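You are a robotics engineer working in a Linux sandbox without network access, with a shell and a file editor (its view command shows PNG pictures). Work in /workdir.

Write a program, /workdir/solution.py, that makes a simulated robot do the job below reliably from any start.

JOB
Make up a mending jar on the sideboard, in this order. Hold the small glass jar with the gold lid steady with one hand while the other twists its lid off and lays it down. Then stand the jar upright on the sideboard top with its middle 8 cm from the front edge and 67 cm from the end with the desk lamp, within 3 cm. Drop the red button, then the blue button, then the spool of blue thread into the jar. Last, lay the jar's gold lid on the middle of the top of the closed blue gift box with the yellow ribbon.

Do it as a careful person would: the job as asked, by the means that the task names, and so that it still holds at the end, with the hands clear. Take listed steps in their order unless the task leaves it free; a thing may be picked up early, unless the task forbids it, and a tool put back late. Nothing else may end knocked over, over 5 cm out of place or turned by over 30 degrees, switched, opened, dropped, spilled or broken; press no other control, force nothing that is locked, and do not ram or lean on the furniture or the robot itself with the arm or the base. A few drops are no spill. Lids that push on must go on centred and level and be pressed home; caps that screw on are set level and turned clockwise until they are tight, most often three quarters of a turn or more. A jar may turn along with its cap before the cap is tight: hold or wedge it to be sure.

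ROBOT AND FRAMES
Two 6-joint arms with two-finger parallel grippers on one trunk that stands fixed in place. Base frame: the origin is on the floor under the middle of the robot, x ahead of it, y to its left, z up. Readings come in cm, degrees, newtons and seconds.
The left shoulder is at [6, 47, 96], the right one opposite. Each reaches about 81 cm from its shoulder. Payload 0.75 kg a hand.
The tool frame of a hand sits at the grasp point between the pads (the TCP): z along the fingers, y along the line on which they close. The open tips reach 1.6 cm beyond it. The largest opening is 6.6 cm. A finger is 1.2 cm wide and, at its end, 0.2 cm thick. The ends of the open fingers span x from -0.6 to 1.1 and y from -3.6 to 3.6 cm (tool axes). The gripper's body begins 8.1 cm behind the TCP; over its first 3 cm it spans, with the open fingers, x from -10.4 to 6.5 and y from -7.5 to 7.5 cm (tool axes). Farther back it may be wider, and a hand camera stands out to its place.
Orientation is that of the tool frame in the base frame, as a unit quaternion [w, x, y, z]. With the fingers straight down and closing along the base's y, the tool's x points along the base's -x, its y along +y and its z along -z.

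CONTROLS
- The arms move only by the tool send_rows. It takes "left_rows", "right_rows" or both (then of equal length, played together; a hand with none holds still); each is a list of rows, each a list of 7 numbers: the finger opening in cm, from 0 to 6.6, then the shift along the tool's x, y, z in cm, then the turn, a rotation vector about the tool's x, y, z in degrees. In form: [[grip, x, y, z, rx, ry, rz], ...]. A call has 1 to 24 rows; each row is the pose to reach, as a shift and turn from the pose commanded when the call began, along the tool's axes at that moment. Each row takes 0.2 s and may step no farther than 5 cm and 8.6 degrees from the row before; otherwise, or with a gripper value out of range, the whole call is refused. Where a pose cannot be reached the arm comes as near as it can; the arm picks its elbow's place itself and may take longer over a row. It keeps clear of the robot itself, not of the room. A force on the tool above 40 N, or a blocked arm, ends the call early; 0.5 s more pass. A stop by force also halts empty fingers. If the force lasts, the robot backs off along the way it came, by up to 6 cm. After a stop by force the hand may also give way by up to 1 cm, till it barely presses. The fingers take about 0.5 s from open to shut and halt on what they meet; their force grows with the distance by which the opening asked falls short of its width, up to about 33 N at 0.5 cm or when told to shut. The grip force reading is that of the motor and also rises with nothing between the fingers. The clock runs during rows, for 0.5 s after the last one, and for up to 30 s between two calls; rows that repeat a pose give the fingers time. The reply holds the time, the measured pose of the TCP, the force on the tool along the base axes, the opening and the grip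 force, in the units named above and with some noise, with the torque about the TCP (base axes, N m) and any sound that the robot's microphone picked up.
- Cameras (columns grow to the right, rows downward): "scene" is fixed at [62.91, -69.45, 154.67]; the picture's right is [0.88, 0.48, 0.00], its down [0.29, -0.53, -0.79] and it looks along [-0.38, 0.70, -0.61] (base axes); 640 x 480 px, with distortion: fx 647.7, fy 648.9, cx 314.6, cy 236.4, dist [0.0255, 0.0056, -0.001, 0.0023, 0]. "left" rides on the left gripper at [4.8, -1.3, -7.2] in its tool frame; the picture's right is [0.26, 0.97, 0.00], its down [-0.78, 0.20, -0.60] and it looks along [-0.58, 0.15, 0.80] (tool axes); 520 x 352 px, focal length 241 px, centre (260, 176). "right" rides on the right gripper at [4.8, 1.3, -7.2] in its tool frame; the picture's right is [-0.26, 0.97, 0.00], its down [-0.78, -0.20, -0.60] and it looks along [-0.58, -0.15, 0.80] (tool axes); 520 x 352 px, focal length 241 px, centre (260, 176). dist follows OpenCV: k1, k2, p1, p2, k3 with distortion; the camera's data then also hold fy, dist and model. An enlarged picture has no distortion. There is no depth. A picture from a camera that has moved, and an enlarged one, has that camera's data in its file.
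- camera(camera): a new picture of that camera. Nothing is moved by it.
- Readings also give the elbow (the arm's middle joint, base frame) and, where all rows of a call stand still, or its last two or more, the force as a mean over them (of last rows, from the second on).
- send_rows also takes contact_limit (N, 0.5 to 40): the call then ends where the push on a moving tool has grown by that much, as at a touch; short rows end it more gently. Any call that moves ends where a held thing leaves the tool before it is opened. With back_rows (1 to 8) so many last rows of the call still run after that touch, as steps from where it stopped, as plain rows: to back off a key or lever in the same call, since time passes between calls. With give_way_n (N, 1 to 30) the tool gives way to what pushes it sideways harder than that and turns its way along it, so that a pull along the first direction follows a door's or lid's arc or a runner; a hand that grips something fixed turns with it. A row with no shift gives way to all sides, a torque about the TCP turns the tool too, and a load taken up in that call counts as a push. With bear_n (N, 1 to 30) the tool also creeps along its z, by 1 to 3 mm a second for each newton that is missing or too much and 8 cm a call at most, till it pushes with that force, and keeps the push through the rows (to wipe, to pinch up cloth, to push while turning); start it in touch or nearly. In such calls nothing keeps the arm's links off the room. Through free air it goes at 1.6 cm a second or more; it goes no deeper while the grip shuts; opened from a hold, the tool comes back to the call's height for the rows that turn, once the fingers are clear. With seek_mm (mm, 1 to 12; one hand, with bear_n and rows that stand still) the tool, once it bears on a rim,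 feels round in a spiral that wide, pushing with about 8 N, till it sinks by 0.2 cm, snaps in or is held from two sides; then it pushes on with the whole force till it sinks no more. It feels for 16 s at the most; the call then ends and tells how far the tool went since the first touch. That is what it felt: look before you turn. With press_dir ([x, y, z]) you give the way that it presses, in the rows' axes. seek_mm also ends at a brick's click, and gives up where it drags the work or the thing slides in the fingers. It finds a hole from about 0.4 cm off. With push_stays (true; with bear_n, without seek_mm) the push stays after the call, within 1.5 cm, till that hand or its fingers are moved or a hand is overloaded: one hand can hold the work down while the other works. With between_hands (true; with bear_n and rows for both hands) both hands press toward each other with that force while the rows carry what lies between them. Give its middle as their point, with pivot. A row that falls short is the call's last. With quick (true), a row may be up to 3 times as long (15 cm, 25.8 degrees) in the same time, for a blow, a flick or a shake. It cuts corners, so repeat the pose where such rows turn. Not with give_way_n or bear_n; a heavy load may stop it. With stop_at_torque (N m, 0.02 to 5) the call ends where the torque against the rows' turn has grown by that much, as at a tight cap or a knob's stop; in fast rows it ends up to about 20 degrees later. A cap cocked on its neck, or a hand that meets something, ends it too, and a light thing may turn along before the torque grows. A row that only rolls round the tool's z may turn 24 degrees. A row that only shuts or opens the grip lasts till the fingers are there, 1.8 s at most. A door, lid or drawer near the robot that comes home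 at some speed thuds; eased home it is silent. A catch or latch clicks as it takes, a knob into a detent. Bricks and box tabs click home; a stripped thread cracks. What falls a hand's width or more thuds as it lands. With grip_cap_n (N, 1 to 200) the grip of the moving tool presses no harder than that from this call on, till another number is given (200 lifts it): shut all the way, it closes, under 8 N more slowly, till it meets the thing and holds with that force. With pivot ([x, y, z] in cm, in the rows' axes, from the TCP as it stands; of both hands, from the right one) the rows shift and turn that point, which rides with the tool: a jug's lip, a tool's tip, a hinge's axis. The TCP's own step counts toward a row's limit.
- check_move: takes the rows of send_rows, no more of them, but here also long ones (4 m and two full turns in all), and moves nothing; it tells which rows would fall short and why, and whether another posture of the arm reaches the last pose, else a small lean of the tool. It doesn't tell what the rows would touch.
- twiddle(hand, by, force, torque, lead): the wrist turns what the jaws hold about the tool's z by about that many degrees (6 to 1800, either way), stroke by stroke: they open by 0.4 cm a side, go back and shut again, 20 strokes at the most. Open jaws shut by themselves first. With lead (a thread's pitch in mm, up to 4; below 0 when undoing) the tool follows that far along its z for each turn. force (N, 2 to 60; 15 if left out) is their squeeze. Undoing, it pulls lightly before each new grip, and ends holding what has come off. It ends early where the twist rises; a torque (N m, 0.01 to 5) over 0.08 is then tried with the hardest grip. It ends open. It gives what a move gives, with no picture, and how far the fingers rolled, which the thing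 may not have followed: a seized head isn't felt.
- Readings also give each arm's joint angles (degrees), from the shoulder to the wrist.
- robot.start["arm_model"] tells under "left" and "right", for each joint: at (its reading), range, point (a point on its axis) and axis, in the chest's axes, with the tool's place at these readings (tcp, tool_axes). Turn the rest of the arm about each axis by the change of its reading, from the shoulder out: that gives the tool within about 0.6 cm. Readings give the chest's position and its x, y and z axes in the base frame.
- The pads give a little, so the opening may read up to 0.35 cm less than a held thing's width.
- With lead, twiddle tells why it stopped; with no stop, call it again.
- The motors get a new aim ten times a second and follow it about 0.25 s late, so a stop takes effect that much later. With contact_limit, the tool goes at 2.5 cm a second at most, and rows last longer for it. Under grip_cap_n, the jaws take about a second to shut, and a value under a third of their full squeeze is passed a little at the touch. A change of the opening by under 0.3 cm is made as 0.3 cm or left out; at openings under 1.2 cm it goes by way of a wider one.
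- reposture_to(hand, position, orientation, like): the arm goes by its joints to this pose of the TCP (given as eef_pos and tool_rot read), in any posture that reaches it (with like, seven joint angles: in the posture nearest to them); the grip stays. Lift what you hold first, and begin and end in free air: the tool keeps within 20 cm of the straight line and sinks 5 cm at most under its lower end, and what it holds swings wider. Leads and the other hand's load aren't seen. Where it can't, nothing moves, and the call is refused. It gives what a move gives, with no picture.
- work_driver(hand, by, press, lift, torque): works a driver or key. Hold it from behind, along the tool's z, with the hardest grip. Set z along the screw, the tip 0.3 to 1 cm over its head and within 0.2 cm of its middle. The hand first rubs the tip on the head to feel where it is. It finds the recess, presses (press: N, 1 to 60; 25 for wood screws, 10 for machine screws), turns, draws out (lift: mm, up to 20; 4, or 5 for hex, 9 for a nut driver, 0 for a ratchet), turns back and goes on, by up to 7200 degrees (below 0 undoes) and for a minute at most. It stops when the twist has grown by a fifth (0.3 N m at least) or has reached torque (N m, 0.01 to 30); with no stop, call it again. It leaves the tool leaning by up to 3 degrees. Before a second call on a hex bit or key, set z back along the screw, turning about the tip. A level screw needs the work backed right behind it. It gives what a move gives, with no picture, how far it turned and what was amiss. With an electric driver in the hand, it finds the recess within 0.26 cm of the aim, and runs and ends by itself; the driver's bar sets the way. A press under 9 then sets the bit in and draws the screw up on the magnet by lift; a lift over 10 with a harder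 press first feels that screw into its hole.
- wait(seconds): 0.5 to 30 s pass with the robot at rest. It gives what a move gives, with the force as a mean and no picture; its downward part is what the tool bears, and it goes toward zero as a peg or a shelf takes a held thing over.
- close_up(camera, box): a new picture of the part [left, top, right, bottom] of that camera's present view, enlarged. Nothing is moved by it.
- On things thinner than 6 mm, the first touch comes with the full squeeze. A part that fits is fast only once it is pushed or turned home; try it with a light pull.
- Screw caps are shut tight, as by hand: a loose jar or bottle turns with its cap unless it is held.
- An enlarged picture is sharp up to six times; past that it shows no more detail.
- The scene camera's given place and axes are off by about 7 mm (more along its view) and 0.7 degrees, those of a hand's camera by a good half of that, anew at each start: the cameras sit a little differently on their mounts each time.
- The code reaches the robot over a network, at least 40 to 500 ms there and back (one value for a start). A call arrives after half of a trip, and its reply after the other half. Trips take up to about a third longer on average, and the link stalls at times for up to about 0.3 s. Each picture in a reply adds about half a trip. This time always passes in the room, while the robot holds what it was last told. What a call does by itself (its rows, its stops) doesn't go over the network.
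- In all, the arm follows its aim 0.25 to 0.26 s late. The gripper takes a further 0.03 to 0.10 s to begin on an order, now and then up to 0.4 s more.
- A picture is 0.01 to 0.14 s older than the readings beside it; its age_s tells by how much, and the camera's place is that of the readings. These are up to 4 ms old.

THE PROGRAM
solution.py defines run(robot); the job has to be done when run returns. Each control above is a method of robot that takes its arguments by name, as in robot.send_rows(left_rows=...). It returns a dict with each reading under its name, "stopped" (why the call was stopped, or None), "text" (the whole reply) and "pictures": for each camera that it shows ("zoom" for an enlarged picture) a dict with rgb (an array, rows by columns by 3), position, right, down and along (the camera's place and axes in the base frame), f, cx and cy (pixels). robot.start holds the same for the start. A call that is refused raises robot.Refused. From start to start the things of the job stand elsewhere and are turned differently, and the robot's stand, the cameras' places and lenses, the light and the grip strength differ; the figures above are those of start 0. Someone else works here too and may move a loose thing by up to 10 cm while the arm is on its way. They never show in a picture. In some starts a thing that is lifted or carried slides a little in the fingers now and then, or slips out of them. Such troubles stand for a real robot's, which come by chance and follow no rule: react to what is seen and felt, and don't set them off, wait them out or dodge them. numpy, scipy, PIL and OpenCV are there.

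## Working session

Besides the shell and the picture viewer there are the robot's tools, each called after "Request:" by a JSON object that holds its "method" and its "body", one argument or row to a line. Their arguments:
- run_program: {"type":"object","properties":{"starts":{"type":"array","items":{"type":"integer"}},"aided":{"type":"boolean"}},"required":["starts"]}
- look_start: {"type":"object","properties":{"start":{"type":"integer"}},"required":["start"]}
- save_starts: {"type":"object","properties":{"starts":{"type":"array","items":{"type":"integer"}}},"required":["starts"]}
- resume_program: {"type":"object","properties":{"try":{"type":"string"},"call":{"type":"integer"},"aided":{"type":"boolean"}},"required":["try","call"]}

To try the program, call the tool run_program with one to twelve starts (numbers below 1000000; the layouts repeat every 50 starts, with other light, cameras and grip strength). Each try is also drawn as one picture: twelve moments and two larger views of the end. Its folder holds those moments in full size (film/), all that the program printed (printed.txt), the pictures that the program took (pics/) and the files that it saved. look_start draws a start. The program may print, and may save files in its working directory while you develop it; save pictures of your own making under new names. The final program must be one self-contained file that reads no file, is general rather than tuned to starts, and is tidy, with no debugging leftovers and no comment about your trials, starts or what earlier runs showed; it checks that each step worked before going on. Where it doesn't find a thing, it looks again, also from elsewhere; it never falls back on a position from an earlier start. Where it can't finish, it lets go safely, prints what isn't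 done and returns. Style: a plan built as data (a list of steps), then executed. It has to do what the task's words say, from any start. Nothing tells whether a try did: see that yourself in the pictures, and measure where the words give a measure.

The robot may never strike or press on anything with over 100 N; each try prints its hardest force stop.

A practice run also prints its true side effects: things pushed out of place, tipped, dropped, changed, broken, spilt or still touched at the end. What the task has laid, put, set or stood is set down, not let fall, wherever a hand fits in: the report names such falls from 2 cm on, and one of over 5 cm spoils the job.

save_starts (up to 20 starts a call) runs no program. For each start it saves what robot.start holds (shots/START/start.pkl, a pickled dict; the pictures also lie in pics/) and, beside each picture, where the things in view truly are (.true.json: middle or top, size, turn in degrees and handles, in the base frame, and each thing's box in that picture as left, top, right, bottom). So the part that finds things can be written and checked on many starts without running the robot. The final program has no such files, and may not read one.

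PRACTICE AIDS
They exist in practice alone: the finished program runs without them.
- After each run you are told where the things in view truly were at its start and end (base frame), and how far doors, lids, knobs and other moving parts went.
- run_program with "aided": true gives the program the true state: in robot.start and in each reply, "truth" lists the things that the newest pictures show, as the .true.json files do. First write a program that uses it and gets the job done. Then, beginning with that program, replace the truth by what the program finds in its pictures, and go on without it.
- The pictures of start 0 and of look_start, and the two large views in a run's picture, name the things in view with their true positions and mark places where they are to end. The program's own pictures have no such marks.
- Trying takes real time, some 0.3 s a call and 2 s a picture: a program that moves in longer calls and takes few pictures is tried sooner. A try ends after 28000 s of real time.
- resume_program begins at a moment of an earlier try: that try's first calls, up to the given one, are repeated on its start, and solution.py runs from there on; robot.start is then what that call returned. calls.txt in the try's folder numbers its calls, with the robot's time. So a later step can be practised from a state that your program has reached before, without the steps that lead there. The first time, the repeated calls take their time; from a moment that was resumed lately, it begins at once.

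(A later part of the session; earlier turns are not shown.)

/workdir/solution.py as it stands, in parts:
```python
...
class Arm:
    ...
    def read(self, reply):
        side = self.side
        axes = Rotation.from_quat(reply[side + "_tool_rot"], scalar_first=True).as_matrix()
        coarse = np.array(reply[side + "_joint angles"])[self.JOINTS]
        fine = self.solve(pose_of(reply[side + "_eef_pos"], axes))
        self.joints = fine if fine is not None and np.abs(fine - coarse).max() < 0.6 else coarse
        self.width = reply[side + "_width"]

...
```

```bash
cd /workdir; sed -n 1540,2200p solution.py
```

```text
        room = cv2.distanceTransform((self.bare > 0.5).astype(np.uint8), cv2.DIST_L2, 5) * MAP_STEP
        room = np.minimum(room[::4, ::4].ravel(), np.minimum(places[:, 0], TOP_DEPTH - places[:, 0]) - 1.5)
        places = carry(self.things["corner"], places)
        for solid in self.standing(but=name):
            room = np.minimum(room, solid.distance(places + 0.2 * UP))
        room = np.minimum(room, norm((places - keep_off)[:, :2]) - JAR_R - 2) - CYLINDERS[name][0]
        costs = 0.3 * np.maximum(3 - room, 0) + 0.02 * norm(places - self.where(name)[:3, 3])
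        free, spots = room > 0.8, []
        for k in np.argsort(costs):
            if free[k]:
                spots.append((pose_of(places[k]), costs[k]))
                free &= norm(places - places[k]) > spacing
        return spots

    def plan_touch(self, name, shift=0 * UP):
        """The best stance with the shut fingertips on a button that they are to shift, or None."""
        behind = -0.4 * shift / max(norm(shift), 1)  # the tips may slip
        solids, top = self.obstacles(name), self.where(name)[:3, 3] + BUTTON_H * UP + behind
        tips, chance = finger_slices(0)[:, 0].reshape(-1, 3), np.random.default_rng(0)

        def onto_button(pose):
            corners = carry(pose, tips)
            lowest = corners[corners[:, 2] < corners[:, 2].min() + 0.1]
            return shifted(pose, top - lowest.mean(0))

        poses = [pose_of(top, pointing(*posture))
                 for posture in product(range(0, 360, 12), range(5, 60, 10), range(0, 360, 20))]
        for spread in (1, 0.6, 0.3, 0.3, 0):
            poses, stances = [onto_button(pose) for pose in poses], []
            for arm in self.free_arms:
                options = [(pose, slipperiness(pose) + 0.3 * arm.strain(shifted(pose, shift)))
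                           for pose in poses]
                stances += stances_at(arm, options, (0,), solids, least_room=-3)
            poses = [moved(stance.pose, spread * change * np.array([0.4, 0.4, 0, 7, 7, 7]))
                     for stance in sorted(stances, key=lambda each: -each.merit)[:20]
                     for change in [0, *chance.normal(size=(24, 6))]]
        return best_stance(stances, solids)

    def can_slide(self, name, shift):
        """Whether a button has room all along a shift."""
        way = self.where(name)[:3, 3] + np.linspace(0.2, 1, 9)[:, None] * shift + BUTTON_H * UP
        return all(solid.distance(way).min() > BUTTON_R + 0.2 for solid in self.obstacles(name))

    def share_dragged(self, stance, name, shift):
        """For how much of a shift the hand on a button has room, and a way off at the end."""
        points, solids = hand_points(stance.arm, 0), self.obstacles(name)
        for share in (1, 0.7, 0.45, 0.25):
            poses = [shifted(stance.pose, part * share * shift) for part in np.linspace(0.2, 1, 9)]
            if (clearance(poses, points, solids).min() > min(stance.room, 1) - 0.2
                    and self.way_off(stance.arm, poses[-1], name) is not None):
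                return share
        return 0

    def way_off(self, arm, pose, name):
        """The direction in which the fingers can leave a dragged button from a pose, or None."""
        solids = self.obstacles(name)
        stance = best_stance(stances_at(arm, [(pose, 0)], (AJAR,), solids), solids)
        return stance and stance.way_out

    def drag(self, name, stance, shift):
        """Slide a button over the top under the shut fingertips."""
        arm, seen = stance.arm, self.close_in(stance, name)
        arm.touch_down(stance.pose)
        arm.wipe(shift)
        self.things[name] = shifted(seen, (arm.pose - stance.pose)[:3, 3] * [1, 1, 0])
        way_out = self.way_off(arm, arm.pose, name)
        way_out = stance.way_out if way_out is None else way_out
        held_at = inverse(arm.pose) @ self.things[name]
        arm.move(shifted(arm.pose, way_out), 0.5)
        arm.holds, arm.held_at = name, held_at  # it may cling to the tips
        self.let_go(arm, AJAR, way_out)
        self.observe(self.look(arm), name)

    def plan_push(self, length):
        """The best stance from which both fingertips push the gift box that far along its y, or None."""
        box, others = self.where("gift box"), self.obstacles("gift box")
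        way, own = np.sign(length) * box[:3, 1], solids_of("gift box", box)
        shifts = np.linspace(0, RUN_UP + abs(length), 8)[:, None] * way
        swept = np.concatenate([solid.skin(1.0) + shift for solid in own for shift in shifts])
        if min(solid.distance(swept).min() for solid in others) < LEAST_ROOM:
            return None
        heading, start = np.degrees(np.arctan2(way[1], way[0])), box[:3, 3] - (GIFT_BODY + RUN_UP) * way
        tips, stances = finger_slices(PUSH_OPENING)[:, 0].reshape(-1, 3), []
        for swing, lean, side, height in product(range(-50, 51, 10), range(30, 66, 5), (-1, 1), (3.5, 5)):
            along = pointing(heading + swing, lean)[:, 2]
            across = side * np.cross(along, way) / norm(np.cross(along, way))
            axes = np.column_stack([np.cross(across, along), across, along])
            ends = tips @ axes.T
            pose = pose_of(start + (height - ends[:, 2].mean()) * UP - np.max(ends @ way) * way, axes)
            pose = shifted(pose, -(ends.mean(0) @ box[:3, 0]) * box[:3, 0])
            poses = [shifted(pose, shift) for shift in shifts]
            for arm in self.free_arms:
                cost = arm.strain(poses[-1]) + 0.004 * abs(swing)
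                for stance in stances_at(arm, [(pose, cost)], (PUSH_OPENING,), own):
                    room = clearance(poses, hand_points(arm, PUSH_OPENING), others).min()
                    stances.append(replace(stance, room=min(stance.room, room)))
        return best_stance(stances, own + others)

    def push_box(self, stance, length):
        """Slide the gift box over the top before the fingertips, and see where it has got to."""
        arm, box = stance.arm, self.where("gift box")
        way = np.sign(length) * box[:3, 1]
        if not arm.other.holds:
            self.park(arm.other)
        arm.grip = PUSH_OPENING
        self.travel(arm, stance.out(FAR_LOOK))
        arm.settle(stance.pose, within=0.3)
        with suppress(Trouble):
            arm.move(shifted(stance.pose, (RUN_UP + abs(length)) * way), 0.4)
        box = shifted(box, max((arm.pose - stance.pose)[:3, 3] @ way - RUN_UP, 0) * way)
        self.things["gift box"] = box
        arm.move(stance.pose)
        arm.move(stance.out(FAR_LOOK))
        views = [*islice(self.glances(box[:3, 3]), 2), self.look(self.scene)]
        seen, _ = max((self.spot(view, "gift box") for view in views), key=lambda each: each[1])
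        self.things["gift box"], support = self.refit(views, "gift box", seen)
        if support < UNSURE:
            raise Trouble("the gift box does not show where it was pushed")

    def close_in(self, stance, name):
        """Bring the hand close to a thing, moving the stance to where its camera sees the thing."""
        arm, planned = stance.arm, self.where(name)
        if not arm.other.holds:
            self.park(arm.other)
        arm.grip = stance.openings[0]
        self.travel(arm, stance.out(FAR_LOOK))
        seen = planned
        for distance in (FAR_LOOK, NEAR_LOOK):
            arm.settle(stance.out(distance), within=0.12 * distance)
            view, before = self.look(arm), seen
            try:
                if distance == NEAR_LOOK or share_in_sight(view, name, seen) > 0.3:
                    seen = self.observe(view, name)
                if gap(seen, planned)[0] > 1.5:
                    raise Trouble(f"the {name} has been moved")
                if distance == FAR_LOOK and (moves := self.notice_moves(view)):
                    raise Trouble(f"the {moves[0]} has been moved")
            except Trouble:
                arm.move(stance.out(FAR_LOOK))
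                raise
            stance.pose = seen @ inverse(before) @ stance.pose
        return seen

    def pick(self, stance, name):
        """Take a thing from where it stands, or from the other hand; returns the hand that has it."""
        if stance is None:
            self.slack = min(self.slack + 0.25, MOST_SLACK)
            raise Trouble(f"no hand can get at the {name}")
        arm, giver, seen = stance.arm, self.holder(name), self.close_in(stance, name)
        if name in BUTTONS and upright(seen):
            arm.touch_down(stance.pose)
        else:
            arm.settle(stance.pose, 0.7)
        held_at = inverse(arm.pose) @ seen
        held_at[1, 3] = 0
        width = arm.set_grip(0)
        if not -0.6 < width - stance.openings[-1] < 0.3:
            self.let_go(arm, stance.openings[0], stance.way_out)
            raise Trouble(f"the fingers have missed the {name}")
        self.things.pop(name, None)
        arm.holds, arm.held_at, arm.held_width, self.slack = name, held_at, width, 0.0
        if giver:
            self.let_go(giver, OPEN, -giver.pose[:3, 2])
            self.park(giver)
        else:
            self.lift(arm, stance.pose)
        self.check_grasp(self.look(arm))
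        return arm

    def let_go(self, arm, opening, way_out):
        """Open the fingers and draw the hand away, twisting it free of a thing that clings."""
        name, arm.holds = arm.holds, None
        arm.set_grip(opening)
        start = arm.pose
        for twist in (12, 24, 24, 24):
            arm.move(shifted(start, 2 * way_out), 0.7)
            if name not in self.things or not self.clings(self.look(arm), name):
                break
            for angle in (0, twist, -twist, 0):
                arm.move(moved(start, (0, 0, 0, 0, 0, angle), self.things[name]), 0.7)
        arm.move(arm.drawn_in(shifted(start, FAR_LOOK * way_out), 58))

    def hover(self, arm, goals, opening, height):
        """Bring the held thing over the best of the goals; returns the stance and that goal's pose."""
        stance = self.plan_release(arm, goals, opening)
        if stance is None:
            raise Trouble(f"the {arm.side} hand cannot bring the {arm.holds} where it has to go")
        if not arm.other.holds:
            self.park(arm.other)
        self.travel(arm, shifted(stance.pose, height * UP))
        arm.settle(shifted(stance.pose, height * UP), within=0.4)
        return stance, stance.pose @ arm.held_at

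    def set_down(self, arm, goals):
        """Set the held thing down at the best of the goals."""
        name = arm.holds
        opening = min(GRIPS[name].width + 1.2, OPEN)
        stance, goal = self.hover(arm, goals, opening, 2.0)
        view = self.look(arm)
        self.check_grasp(view)
        if moves := self.notice_moves(view):
            raise Trouble(f"the {moves[0]} has been moved")
        arm.touch_down(levelled(arm, goal))
        self.things[name] = pose_of(np.r_[self.where(name)[:2, 3], goal[2, 3]])
        self.let_go(arm, opening, stance.way_out)
        self.observe(self.look(arm), name)


# ---------------------------------------------------------------- the job

JAR_FROM_FRONT, JAR_FROM_END, JAR_TOLERANCE = 8.0, 67.0, 3.0
STROKE, THREAD_RISE = 290, 0.5  # one twist of the wrist, and how far the lid rises in it


class Job(Hands):
    """The steps of the job. Each may be begun again after a trouble."""

    lid_is_loose = False
    box_home = None  # where the gift box stood before it had to make way

    @property
    def jar_spot(self):
        return carry(self.things["corner"], (JAR_FROM_FRONT, -JAR_FROM_END, 0))

    @property
    def bow(self):
        return shifted(self.where("gift box"), BOW_H * UP)

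    def twisting_pose(self, jar):
        """The right hand's pose on the lid of a closed jar, at the start of a stroke."""
        tilt = turn(np.degrees(np.cross(UP, jar[:3, 2])))
        axes = tilt @ pointing(self.right.heading_to(jar[:3, 3]), 0, STROKE / 2)
        return pose_of(carry(jar, UP * (CLOSED_JAR_H - LID_H + 0.25 + TIP_Z)), axes)

    def stations(self):
        """Places low over the top at which the right hand can twist the lid, with their costs."""
        corner, options = self.things["corner"], []
        for depth in (6, 9, 12):
            for height in (11, 13, 15):
                for along in np.arange(0, 40, 2.0):
                    jar = corner @ pose_of((depth, -JAR_FROM_END - along, height))
                    if self.right.stretch(backed(self.twisting_pose(jar), 5)) < 56.5:
                        options.append((jar, 0.03 * along + 0.05 * height - 0.06 * depth))
                        break
        return options

    def survey(self):
        """Calibrate both arms and find the sideboard's corner and all that stands on the top."""
        views, middle = self.look_round()
        self.find_things(views, middle)
        self.map_top(views)
        for name in list(self.astray):
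            self.hunt(name)

    def stands_at(self, name, place, tolerance):
        """Whether a thing stands upright on its own at a place."""
        pose = self.where(name)
        return not self.holder(name) and upright(pose) and norm(pose[:3, 3] - place) < tolerance

    def over_jar(self, name, jar):
        """The goal from which a thing is let into a jar."""
        return [(shifted(jar, UP * (JAR_H + 1.6 - GRIPS[name].low)), 0)]

    def plan_ahead(self, name, goals, arms, start=None):
        """The best stance from which to take a thing while the jar stands on its spot, or None."""
        jar = [] if "jar" in name else solids_of("jar", pose_of(self.jar_spot))
        return self.plan_grasp(name, goals, arms, start, foreseen=jar)

    def free_small_things(self):
        """Move those of the small things that the jar would shut in once it stands on its spot."""
        for arm in self.arms:
            if arm.holds:
                self.put_aside(arm.holds)
        for name in SMALL_THINGS:
            goals = self.over_jar(name, pose_of(self.jar_spot))
            later = room_of(self.plan_ahead(name, goals, self.arms))
            if later < 1.5 * TIGHT and room_of(self.plan_grasp(name, goals, self.arms)) > later + TIGHT:
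                self.relay(name, goals, self.arms, np.inf)

    def fetch(self, name, goals, arms=None):
        """Get a thing into a hand that can take it to a goal, by way of a handier spot if need be."""
        holder = self.holder(name)
        if holder in (arms or self.arms):
            if self.plan_release(holder, goals, GRIPS[name].openings[-1]):
                return holder
            self.put_aside(name)
        arms = arms or self.free_arms
        for moves_left in range(6, -1, -1):
            stance = self.plan_grasp(name, goals, arms)
            if not (moves_left and self.make_handier(name, goals, arms, stance)):
                break
        return self.pick(stance, name)

    def make_handier(self, name, goals, arms, stance):
        """Move a thing, or what is in its way, if this stance at it is a poor one; tells whether it did."""
        if slide := self.plan_slide(name, goals, room_of(stance)):
            self.drag(name, *slide)
            return True
        cost = stance.cost if stance else np.inf
        if name in self.things and cost > AWKWARD and self.relay(name, goals, arms, cost):
            return True
        return not stance and name in SMALL_THINGS and self.slack == MOST_SLACK and self.make_way(name, goals)

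    def handy_spots(self, name, goals, arms, spots):
        """Those of the spots from which one of these hands easily takes a thing to a goal."""
        for spot in spots:
            onward = self.plan_ahead(name, goals, arms, spot)
            if room_of(onward) > 2 * TIGHT and onward.cost < AWKWARD:
                yield spot

    def plan_slide(self, name, goals, room):
        """A stance and a shift that drag a button out of a place with so little room, or None."""
        if name not in BUTTONS or room >= TIGHT or not upright(self.where(name)):
            return None
        stance, start = self.plan_touch(name), self.where(name)[:3, 3]
        if room_of(stance) <= room + TIGHT:
            return None
        spots = [spot for spot, _ in self.free_spots(name, self.jar_spot, 2)]
        shifts = sorted((spot[:3, 3] - start for spot in spots), key=norm)[:60]
        shifts = sorted((shift for shift in shifts if self.can_slide(name, shift)),
                        key=lambda shift: -self.share_dragged(stance, name, shift))[:35]
        spots = self.handy_spots(name, goals, self.free_arms, (pose_of(start + shift) for shift in shifts))
        for spot in islice(spots, 8):
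            shift = spot[:3, 3] - start
            touches = filter(None, (self.plan_touch(name, shift), stance))
            share, touch = max(((self.share_dragged(touch, name, shift), touch) for touch in touches),
                               key=lambda each: each[0])
            if share:
                return touch, share * shift
        return None

    def make_way(self, name, goals):
        """Push the gift box aside, if that lets a hand get at a small thing and it can be pushed back."""
        box, ahead, options = self.where("gift box"), copy(self), []
        ahead.slack = 0.0
        for length in (-4, 4, 6, 8, 10, 12):
            ahead.things = {**self.things, "gift box": box @ pose_of((0, length, 0))}
            if (push := self.plan_push(length)) and (back := ahead.plan_push(-length)):
                grasp = ahead.plan_grasp(name, goals, self.free_arms)
                stance, _ = ahead.plan_slide(name, goals, room_of(grasp)) or (grasp, None)
                if stance:
                    options.append((push.merit + back.merit + stance.merit, push, length))
        if options:
            _, push, length = max(options, key=lambda option: option[0])
            self.slack, self.box_home = 0.0, box if self.box_home is None else self.box_home
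            self.push_box(push, length)
        return bool(options)

    def relay(self, name, goals, arms, direct_cost):
        """Move a thing to a spot from which one of these hands can take it to a goal."""
        start = self.where(name)[:3, 3]
        spots = [spot for spot, _ in self.free_spots(name, self.jar_spot, 3)
                 if any(arm.covers(spot[:3, 3]) for arm in arms)
                 and any(arm.covers(spot[:3, 3]) and arm.covers(start) for arm in self.free_arms)]
        spots.sort(key=lambda spot: max(norm(spot[:3, 3] - arm.shoulder) for arm in self.arms))
        for spot in self.handy_spots(name, goals, arms, spots[:15]):
            stance = self.plan_grasp(name, [(spot, 0)], self.free_arms)
            if stance and stance.cost < direct_cost - 0.3:
                self.set_down(self.pick(stance, name), [(spot, 0)])
                return True
        return False

    def jar_sits_well(self):
        """Whether the left hand has the closed jar by its body, squarely and clear of the lid."""
        hand = inverse(self.left.held_at)
        return self.left.holds == "closed jar" and hand[2, 3] < 3.5 and abs(hand[2, 2] + 0.1) < 0.22

    def hold_jar(self):
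        """Take the closed jar from the side and hold it where the other hand gets at its lid."""
        name, stations, left = "closed jar", self.stations(), self.left

        def steadying():
            return None if left.holds else self.plan_grasp(name, stations, [left], grip=STEADYING_GRIP)

        if not self.jar_sits_well():
            if self.right.holds:
                self.put_aside(name)
            if not (steadying() or self.stands_at(name, self.bow[:3, 3], 2.5)):
                self.set_down(self.fetch(name, [(self.bow, 0)], [left]), [(self.bow, 0)])
            if not steadying():
                self.hover(self.fetch(name, stations, [self.right]), stations, OPEN, 0)
            self.pick(steadying(), name)
        if self.jar_sits_well():
            self.hover(left, stations, OPEN, 0)
            self.check_grasp(self.look(left))
        if not self.jar_sits_well():
            raise Trouble("the jar has slid in the fingers")

    def twist_lid_off(self):
        left, right = self.left, self.right
        if self.holder("jar") or "jar" in self.things or "jar" in self.astray:
            return
        if not self.jar_sits_well():
            self.hold_jar()
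        jar = self.where("closed jar")
        stance = Stance(right, self.twisting_pose(jar), (OPEN,), way_out=jar[:3, 2])
        jar = self.close_in(stance, "closed jar")
        try:
            right.settle(stance.pose, 0.7)
            lid_at = inverse(right.pose) @ jar @ pose_of(UP * (CLOSED_JAR_H - LID_H))
            width = right.set_grip(0)
            if abs(width - 2 * LID_R) > 0.4:
                raise Trouble("the fingers have missed the lid")
            if not self.lid_is_loose:
                right.roll(-STROKE, THREAD_RISE)
            self.try_lid()
        except Trouble:
            self.let_go(right, OPEN, stance.way_out)
            raise
        left.holds = "jar"
        right.holds, right.held_at, right.held_width = "lid", lid_at, width
        right.settle(backed(right.pose, 2), within=0.5)
        self.check_grasp(self.look(right))

    def try_lid(self):
        """Pull lightly at the lid and feel whether the jar stays behind."""
        start, jar = self.right.pose, self.left.pose
        self.right.move(backed(start, 1.8), 0.3)
        self.lid_is_loose = (self.right.pose - start)[2, 3] - (self.left.pose - jar)[2, 3] > 0.8
        if not self.lid_is_loose:
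            self.right.move(start, 0.5)
            raise Trouble("the lid is still on")

    def spare_spots(self, name, arms):
        """Goals on the top within reach of one of these hands, clear of where the jar is to stand."""
        return [(spot, cost) for spot, cost in self.free_spots(name, self.jar_spot, 1.5)
                if any(arm.covers(spot[:3, 3]) for arm in arms)][:60]

    def put_aside(self, name):
        arm = self.holder(name) or self.fetch(name, self.spare_spots(name, self.free_arms)[:6])
        self.set_down(arm, self.spare_spots(name, [arm]))

    def lay_lid_down(self):
        left, right = self.left, self.right
        self.twist_lid_off()
        if right.holds:
            stance = self.plan_release(right, self.spare_spots("lid", [right]), OPEN)
            if left.holds and (stance is None or stance.room < 2 * TIGHT):
                right.move(right.drawn_in(shifted(right.pose, 3 * UP), 57.5))
                asides = [(pose_of(self.jar_spot + (0, 2, z)), 0.05 * z) for z in range(11, 24, 2)]
                self.hover(left, asides, OPEN, 0)
            self.put_aside("lid")
        self.where("lid")

    def stand_jar(self):
        spot = self.jar_spot
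        if self.stands_at("jar", spot, JAR_TOLERANCE - 0.8):
            return
        loose = [name for name in (*SMALL_THINGS, "lid") if name in self.things]
        for name in loose:
            if norm((self.things[name][:3, 3] - spot)[:2]) < JAR_R + CYLINDERS[name][0] + 0.3:
                self.put_aside(name)
        others = [solid for name in loose for solid in solids_of(name, self.things[name])]
        places = [spot, *(spot + ring(1.0, 0, 6))]
        rooms = [min([3.0] + [solid.distance(place) - JAR_R for solid in others]) for place in places]
        goals = [(pose_of(place), 0.4 * norm(place - spot) - 0.5 * room)
                 for place, room in zip(places, rooms) if room > 0.2]
        self.set_down(self.fetch("jar", goals, [self.right] if self.left.holds else None), goals)
        if not self.stands_at("jar", spot, JAR_TOLERANCE - 0.8):
            raise Trouble("the jar is not on its spot")

    def shows_in_jar(self, view, name):
        """Whether a picture shows a thing's colour where it would lie in the jar."""
        heights, least = ((3.5, 5.0), 0.06) if name == "spool" else ((0.7, 1.5), 0.015)  # it may be on edge
        points = np.concatenate([ring(radius, z) for radius in np.arange(0.3, 2.2, 0.3) for z in heights])
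        pixels = view.project(carry(self.observe(view, "jar"), points))
        share = sample(view.colours[SHAPES[name].marks[0][0]], pixels).mean()
        return share > least

    def lies_in_jar(self, name, *views):
        """Whether a thing shows in the jar, in these pictures or in others taken from above."""
        views = chain(views, islice(self.glances(self.where("jar")[:3, 3]), 3))
        return any(self.shows_in_jar(view, name) for view in views)

    def drop_in_jar(self, name):
        if name not in self.astray or not self.lies_in_jar(name):
            arm = self.release_over_jar(name)
            if not self.lies_in_jar(name, self.look(arm)):
                raise Trouble(f"the {name} does not show in the jar")
        self.stand_jar()
        del self.astray[name]

    def release_over_jar(self, name):
        """Hold a thing in the jar's mouth, as low as the fingers go, and let it go."""
        grip, before = GRIPS[name], self.where("jar")
        goals = self.over_jar(name, before)
        arm = self.fetch(name, goals)
        stance, _ = self.hover(arm, goals, grip.openings[-1], grip.low)
        view = self.look(arm)
        self.check_grasp(view)
        jar = self.observe(view, "jar")
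        if gap(jar, before)[0] > 1.5:
            raise Trouble("the jar has been moved")
        target = levelled(arm, shifted(jar, UP * JAR_H))
        tips = carry(target, finger_slices(arm.width)[:, 0])[..., 2].min()
        arm.settle(shifted(target, 0.8 * UP), 0.7)
        arm.settle(shifted(target, UP * (jar[2, 3] + JAR_H + 0.4 - tips)), 0.7)
        self.lose(name, jar[:3, 3])
        self.let_go(arm, grip.openings[-1] + 0.4, stance.way_out)
        return arm

    def push_box_back(self):
        if self.box_home is None:
            return
        length = carry(inverse(self.where("gift box")), self.box_home[:3, 3])[1]
        if abs(length) > 1 and (stance := self.plan_push(length)):
            self.push_box(stance, length)
        distance, angle = gap(self.where("gift box"), self.box_home)
        if distance > 4.6 or angle > 25:
            raise Trouble("the gift box is out of its place")

    def lay_lid_on_box(self):
        goal = self.bow
        if not self.stands_at("lid", goal[:3, 3], 1.2):
            self.set_down(self.fetch("lid", [(goal, 0)]), [(goal, 0)])
        if not self.stands_at("lid", goal[:3, 3], 1.2):
            raise Trouble("the lid is not on the middle of the box")

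    def withdraw(self):
        """Draw the hands clear; what has been moved from its place meanwhile is put back."""
        self.stand_jar()
        self.lay_lid_on_box()
        for arm in self.arms:
            self.park(arm)
        if moves := self.notice_moves():
            raise Trouble(f"the {moves[0]} has been moved")

    def take_stock(self):
        """After a trouble, see what the hands hold and how; a lid may have fallen back onto its jar."""
        for arm in self.arms:
            if arm.holds:
                view = self.look(arm)
                if arm.holds == "jar" and "lid" in self.astray:
                    top = carry(self.where("jar"), ring(1.5, CLOSED_JAR_H))
                    if sample(view.colours["gold or glare"], view.project(top)).mean() > 0.7:
                        arm.holds = "closed jar"
                        del self.astray["lid"]
                self.check_grasp(view)

    def give_up(self):
        """Set down what the hands still hold, put the gift box back and draw the hands clear."""
        for arm in (self.right, self.left) * 2:
            with suppress(Trouble, self.robot.Refused):
                if arm.holds:
                    box = self.where("gift box")
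                    beside_bow = [(box @ pose_of((x, y, GIFT_H)), 3) for x, y in product((-4, 4), repeat=2)]
                    self.set_down(arm, self.spare_spots(arm.holds, [arm]) + beside_bow)
            with suppress(Trouble, self.robot.Refused):
                self.push_box_back()
            with suppress(Trouble, self.robot.Refused):
                if not arm.holds:
                    self.park(arm)


PLAN = [
    ("survey the sideboard", Job.survey, ()),
    ("see that the small things can be got at", Job.free_small_things, ()),
    ("hold the jar steady", Job.hold_jar, ()),
    ("twist its lid off", Job.twist_lid_off, ()),
    ("lay the lid down", Job.lay_lid_down, ()),
    ("stand the jar on its spot", Job.stand_jar, ()),
    ("drop the red button into the jar", Job.drop_in_jar, ("red button",)),
    ("drop the blue button into the jar", Job.drop_in_jar, ("blue button",)),
    ("drop the spool into the jar", Job.drop_in_jar, ("spool",)),
    ("push the gift box back, if it had to make way", Job.push_box_back, ()),
    ("lay the lid on the gift box", Job.lay_lid_on_box, ()),
    ("draw the hands clear", Job.withdraw, ()),
]
ATTEMPTS = 9


def execute(job, plan):
    for done, (what, step, arguments) in enumerate(plan):
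        for attempt in range(ATTEMPTS):
            try:
                if attempt:
                    job.take_stock()
                step(job, *arguments)
                break
            except (Trouble, job.robot.Refused) as trouble:
                print(f"{what}: {trouble}")
        else:
            job.give_up()
            print("Not done:", "; ".join(what for what, _, _ in plan[done:]))
            return


def run(robot):
    execute(Job(robot), PLAN)
```

```bash
cd /workdir; awk 'length>110' solution.py; grep -n "D(\|truth\|open(\|pickle" solution.py; python3 -m pyflakes solution.py 2>&1 | head; python3 - <<'E'
import ast,re,collections
src=open('solution.py').read()
t=ast.parse(src)
names=collections.Counter(re.findall(r'[A-Za-z_]\w*',src))
for n in ast.walk(t):
    if isinstance(n,(ast.FunctionDef,ast.ClassDef)) and names[n.name]<2: print('unused def',n.name)
    if isinstance(n,ast.Name) and isinstance(n.ctx,ast.Store) and names[n.id]<2: print('unused',n.id)
    if isinstance(n,ast.Attribute) and isinstance(n.ctx,ast.Store) and names[n.attr]<2: print('unused attr',n.attr)
for f in ast.walk(t):
    if isinstance(f,ast.FunctionDef):
        st={n.id for n in ast.walk(f) if isinstance(n,ast.Name) and isinstance(n.ctx,ast.Store)}|{a.arg for a in f.args.args}
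        ld={n.id for n in ast.walk(f) if isinstance(n,ast.Name) and isinstance(n.ctx,ast.Load)}
        u=st-ld-{'_','self'}
        if u: print(f.name,u)
E
```

```text
1012:    score = cv2.filter2D(bare, -1, pattern, borderType=cv2.BORDER_CONSTANT) / 2
python3.13: No module named pyflakes
unused def run
```

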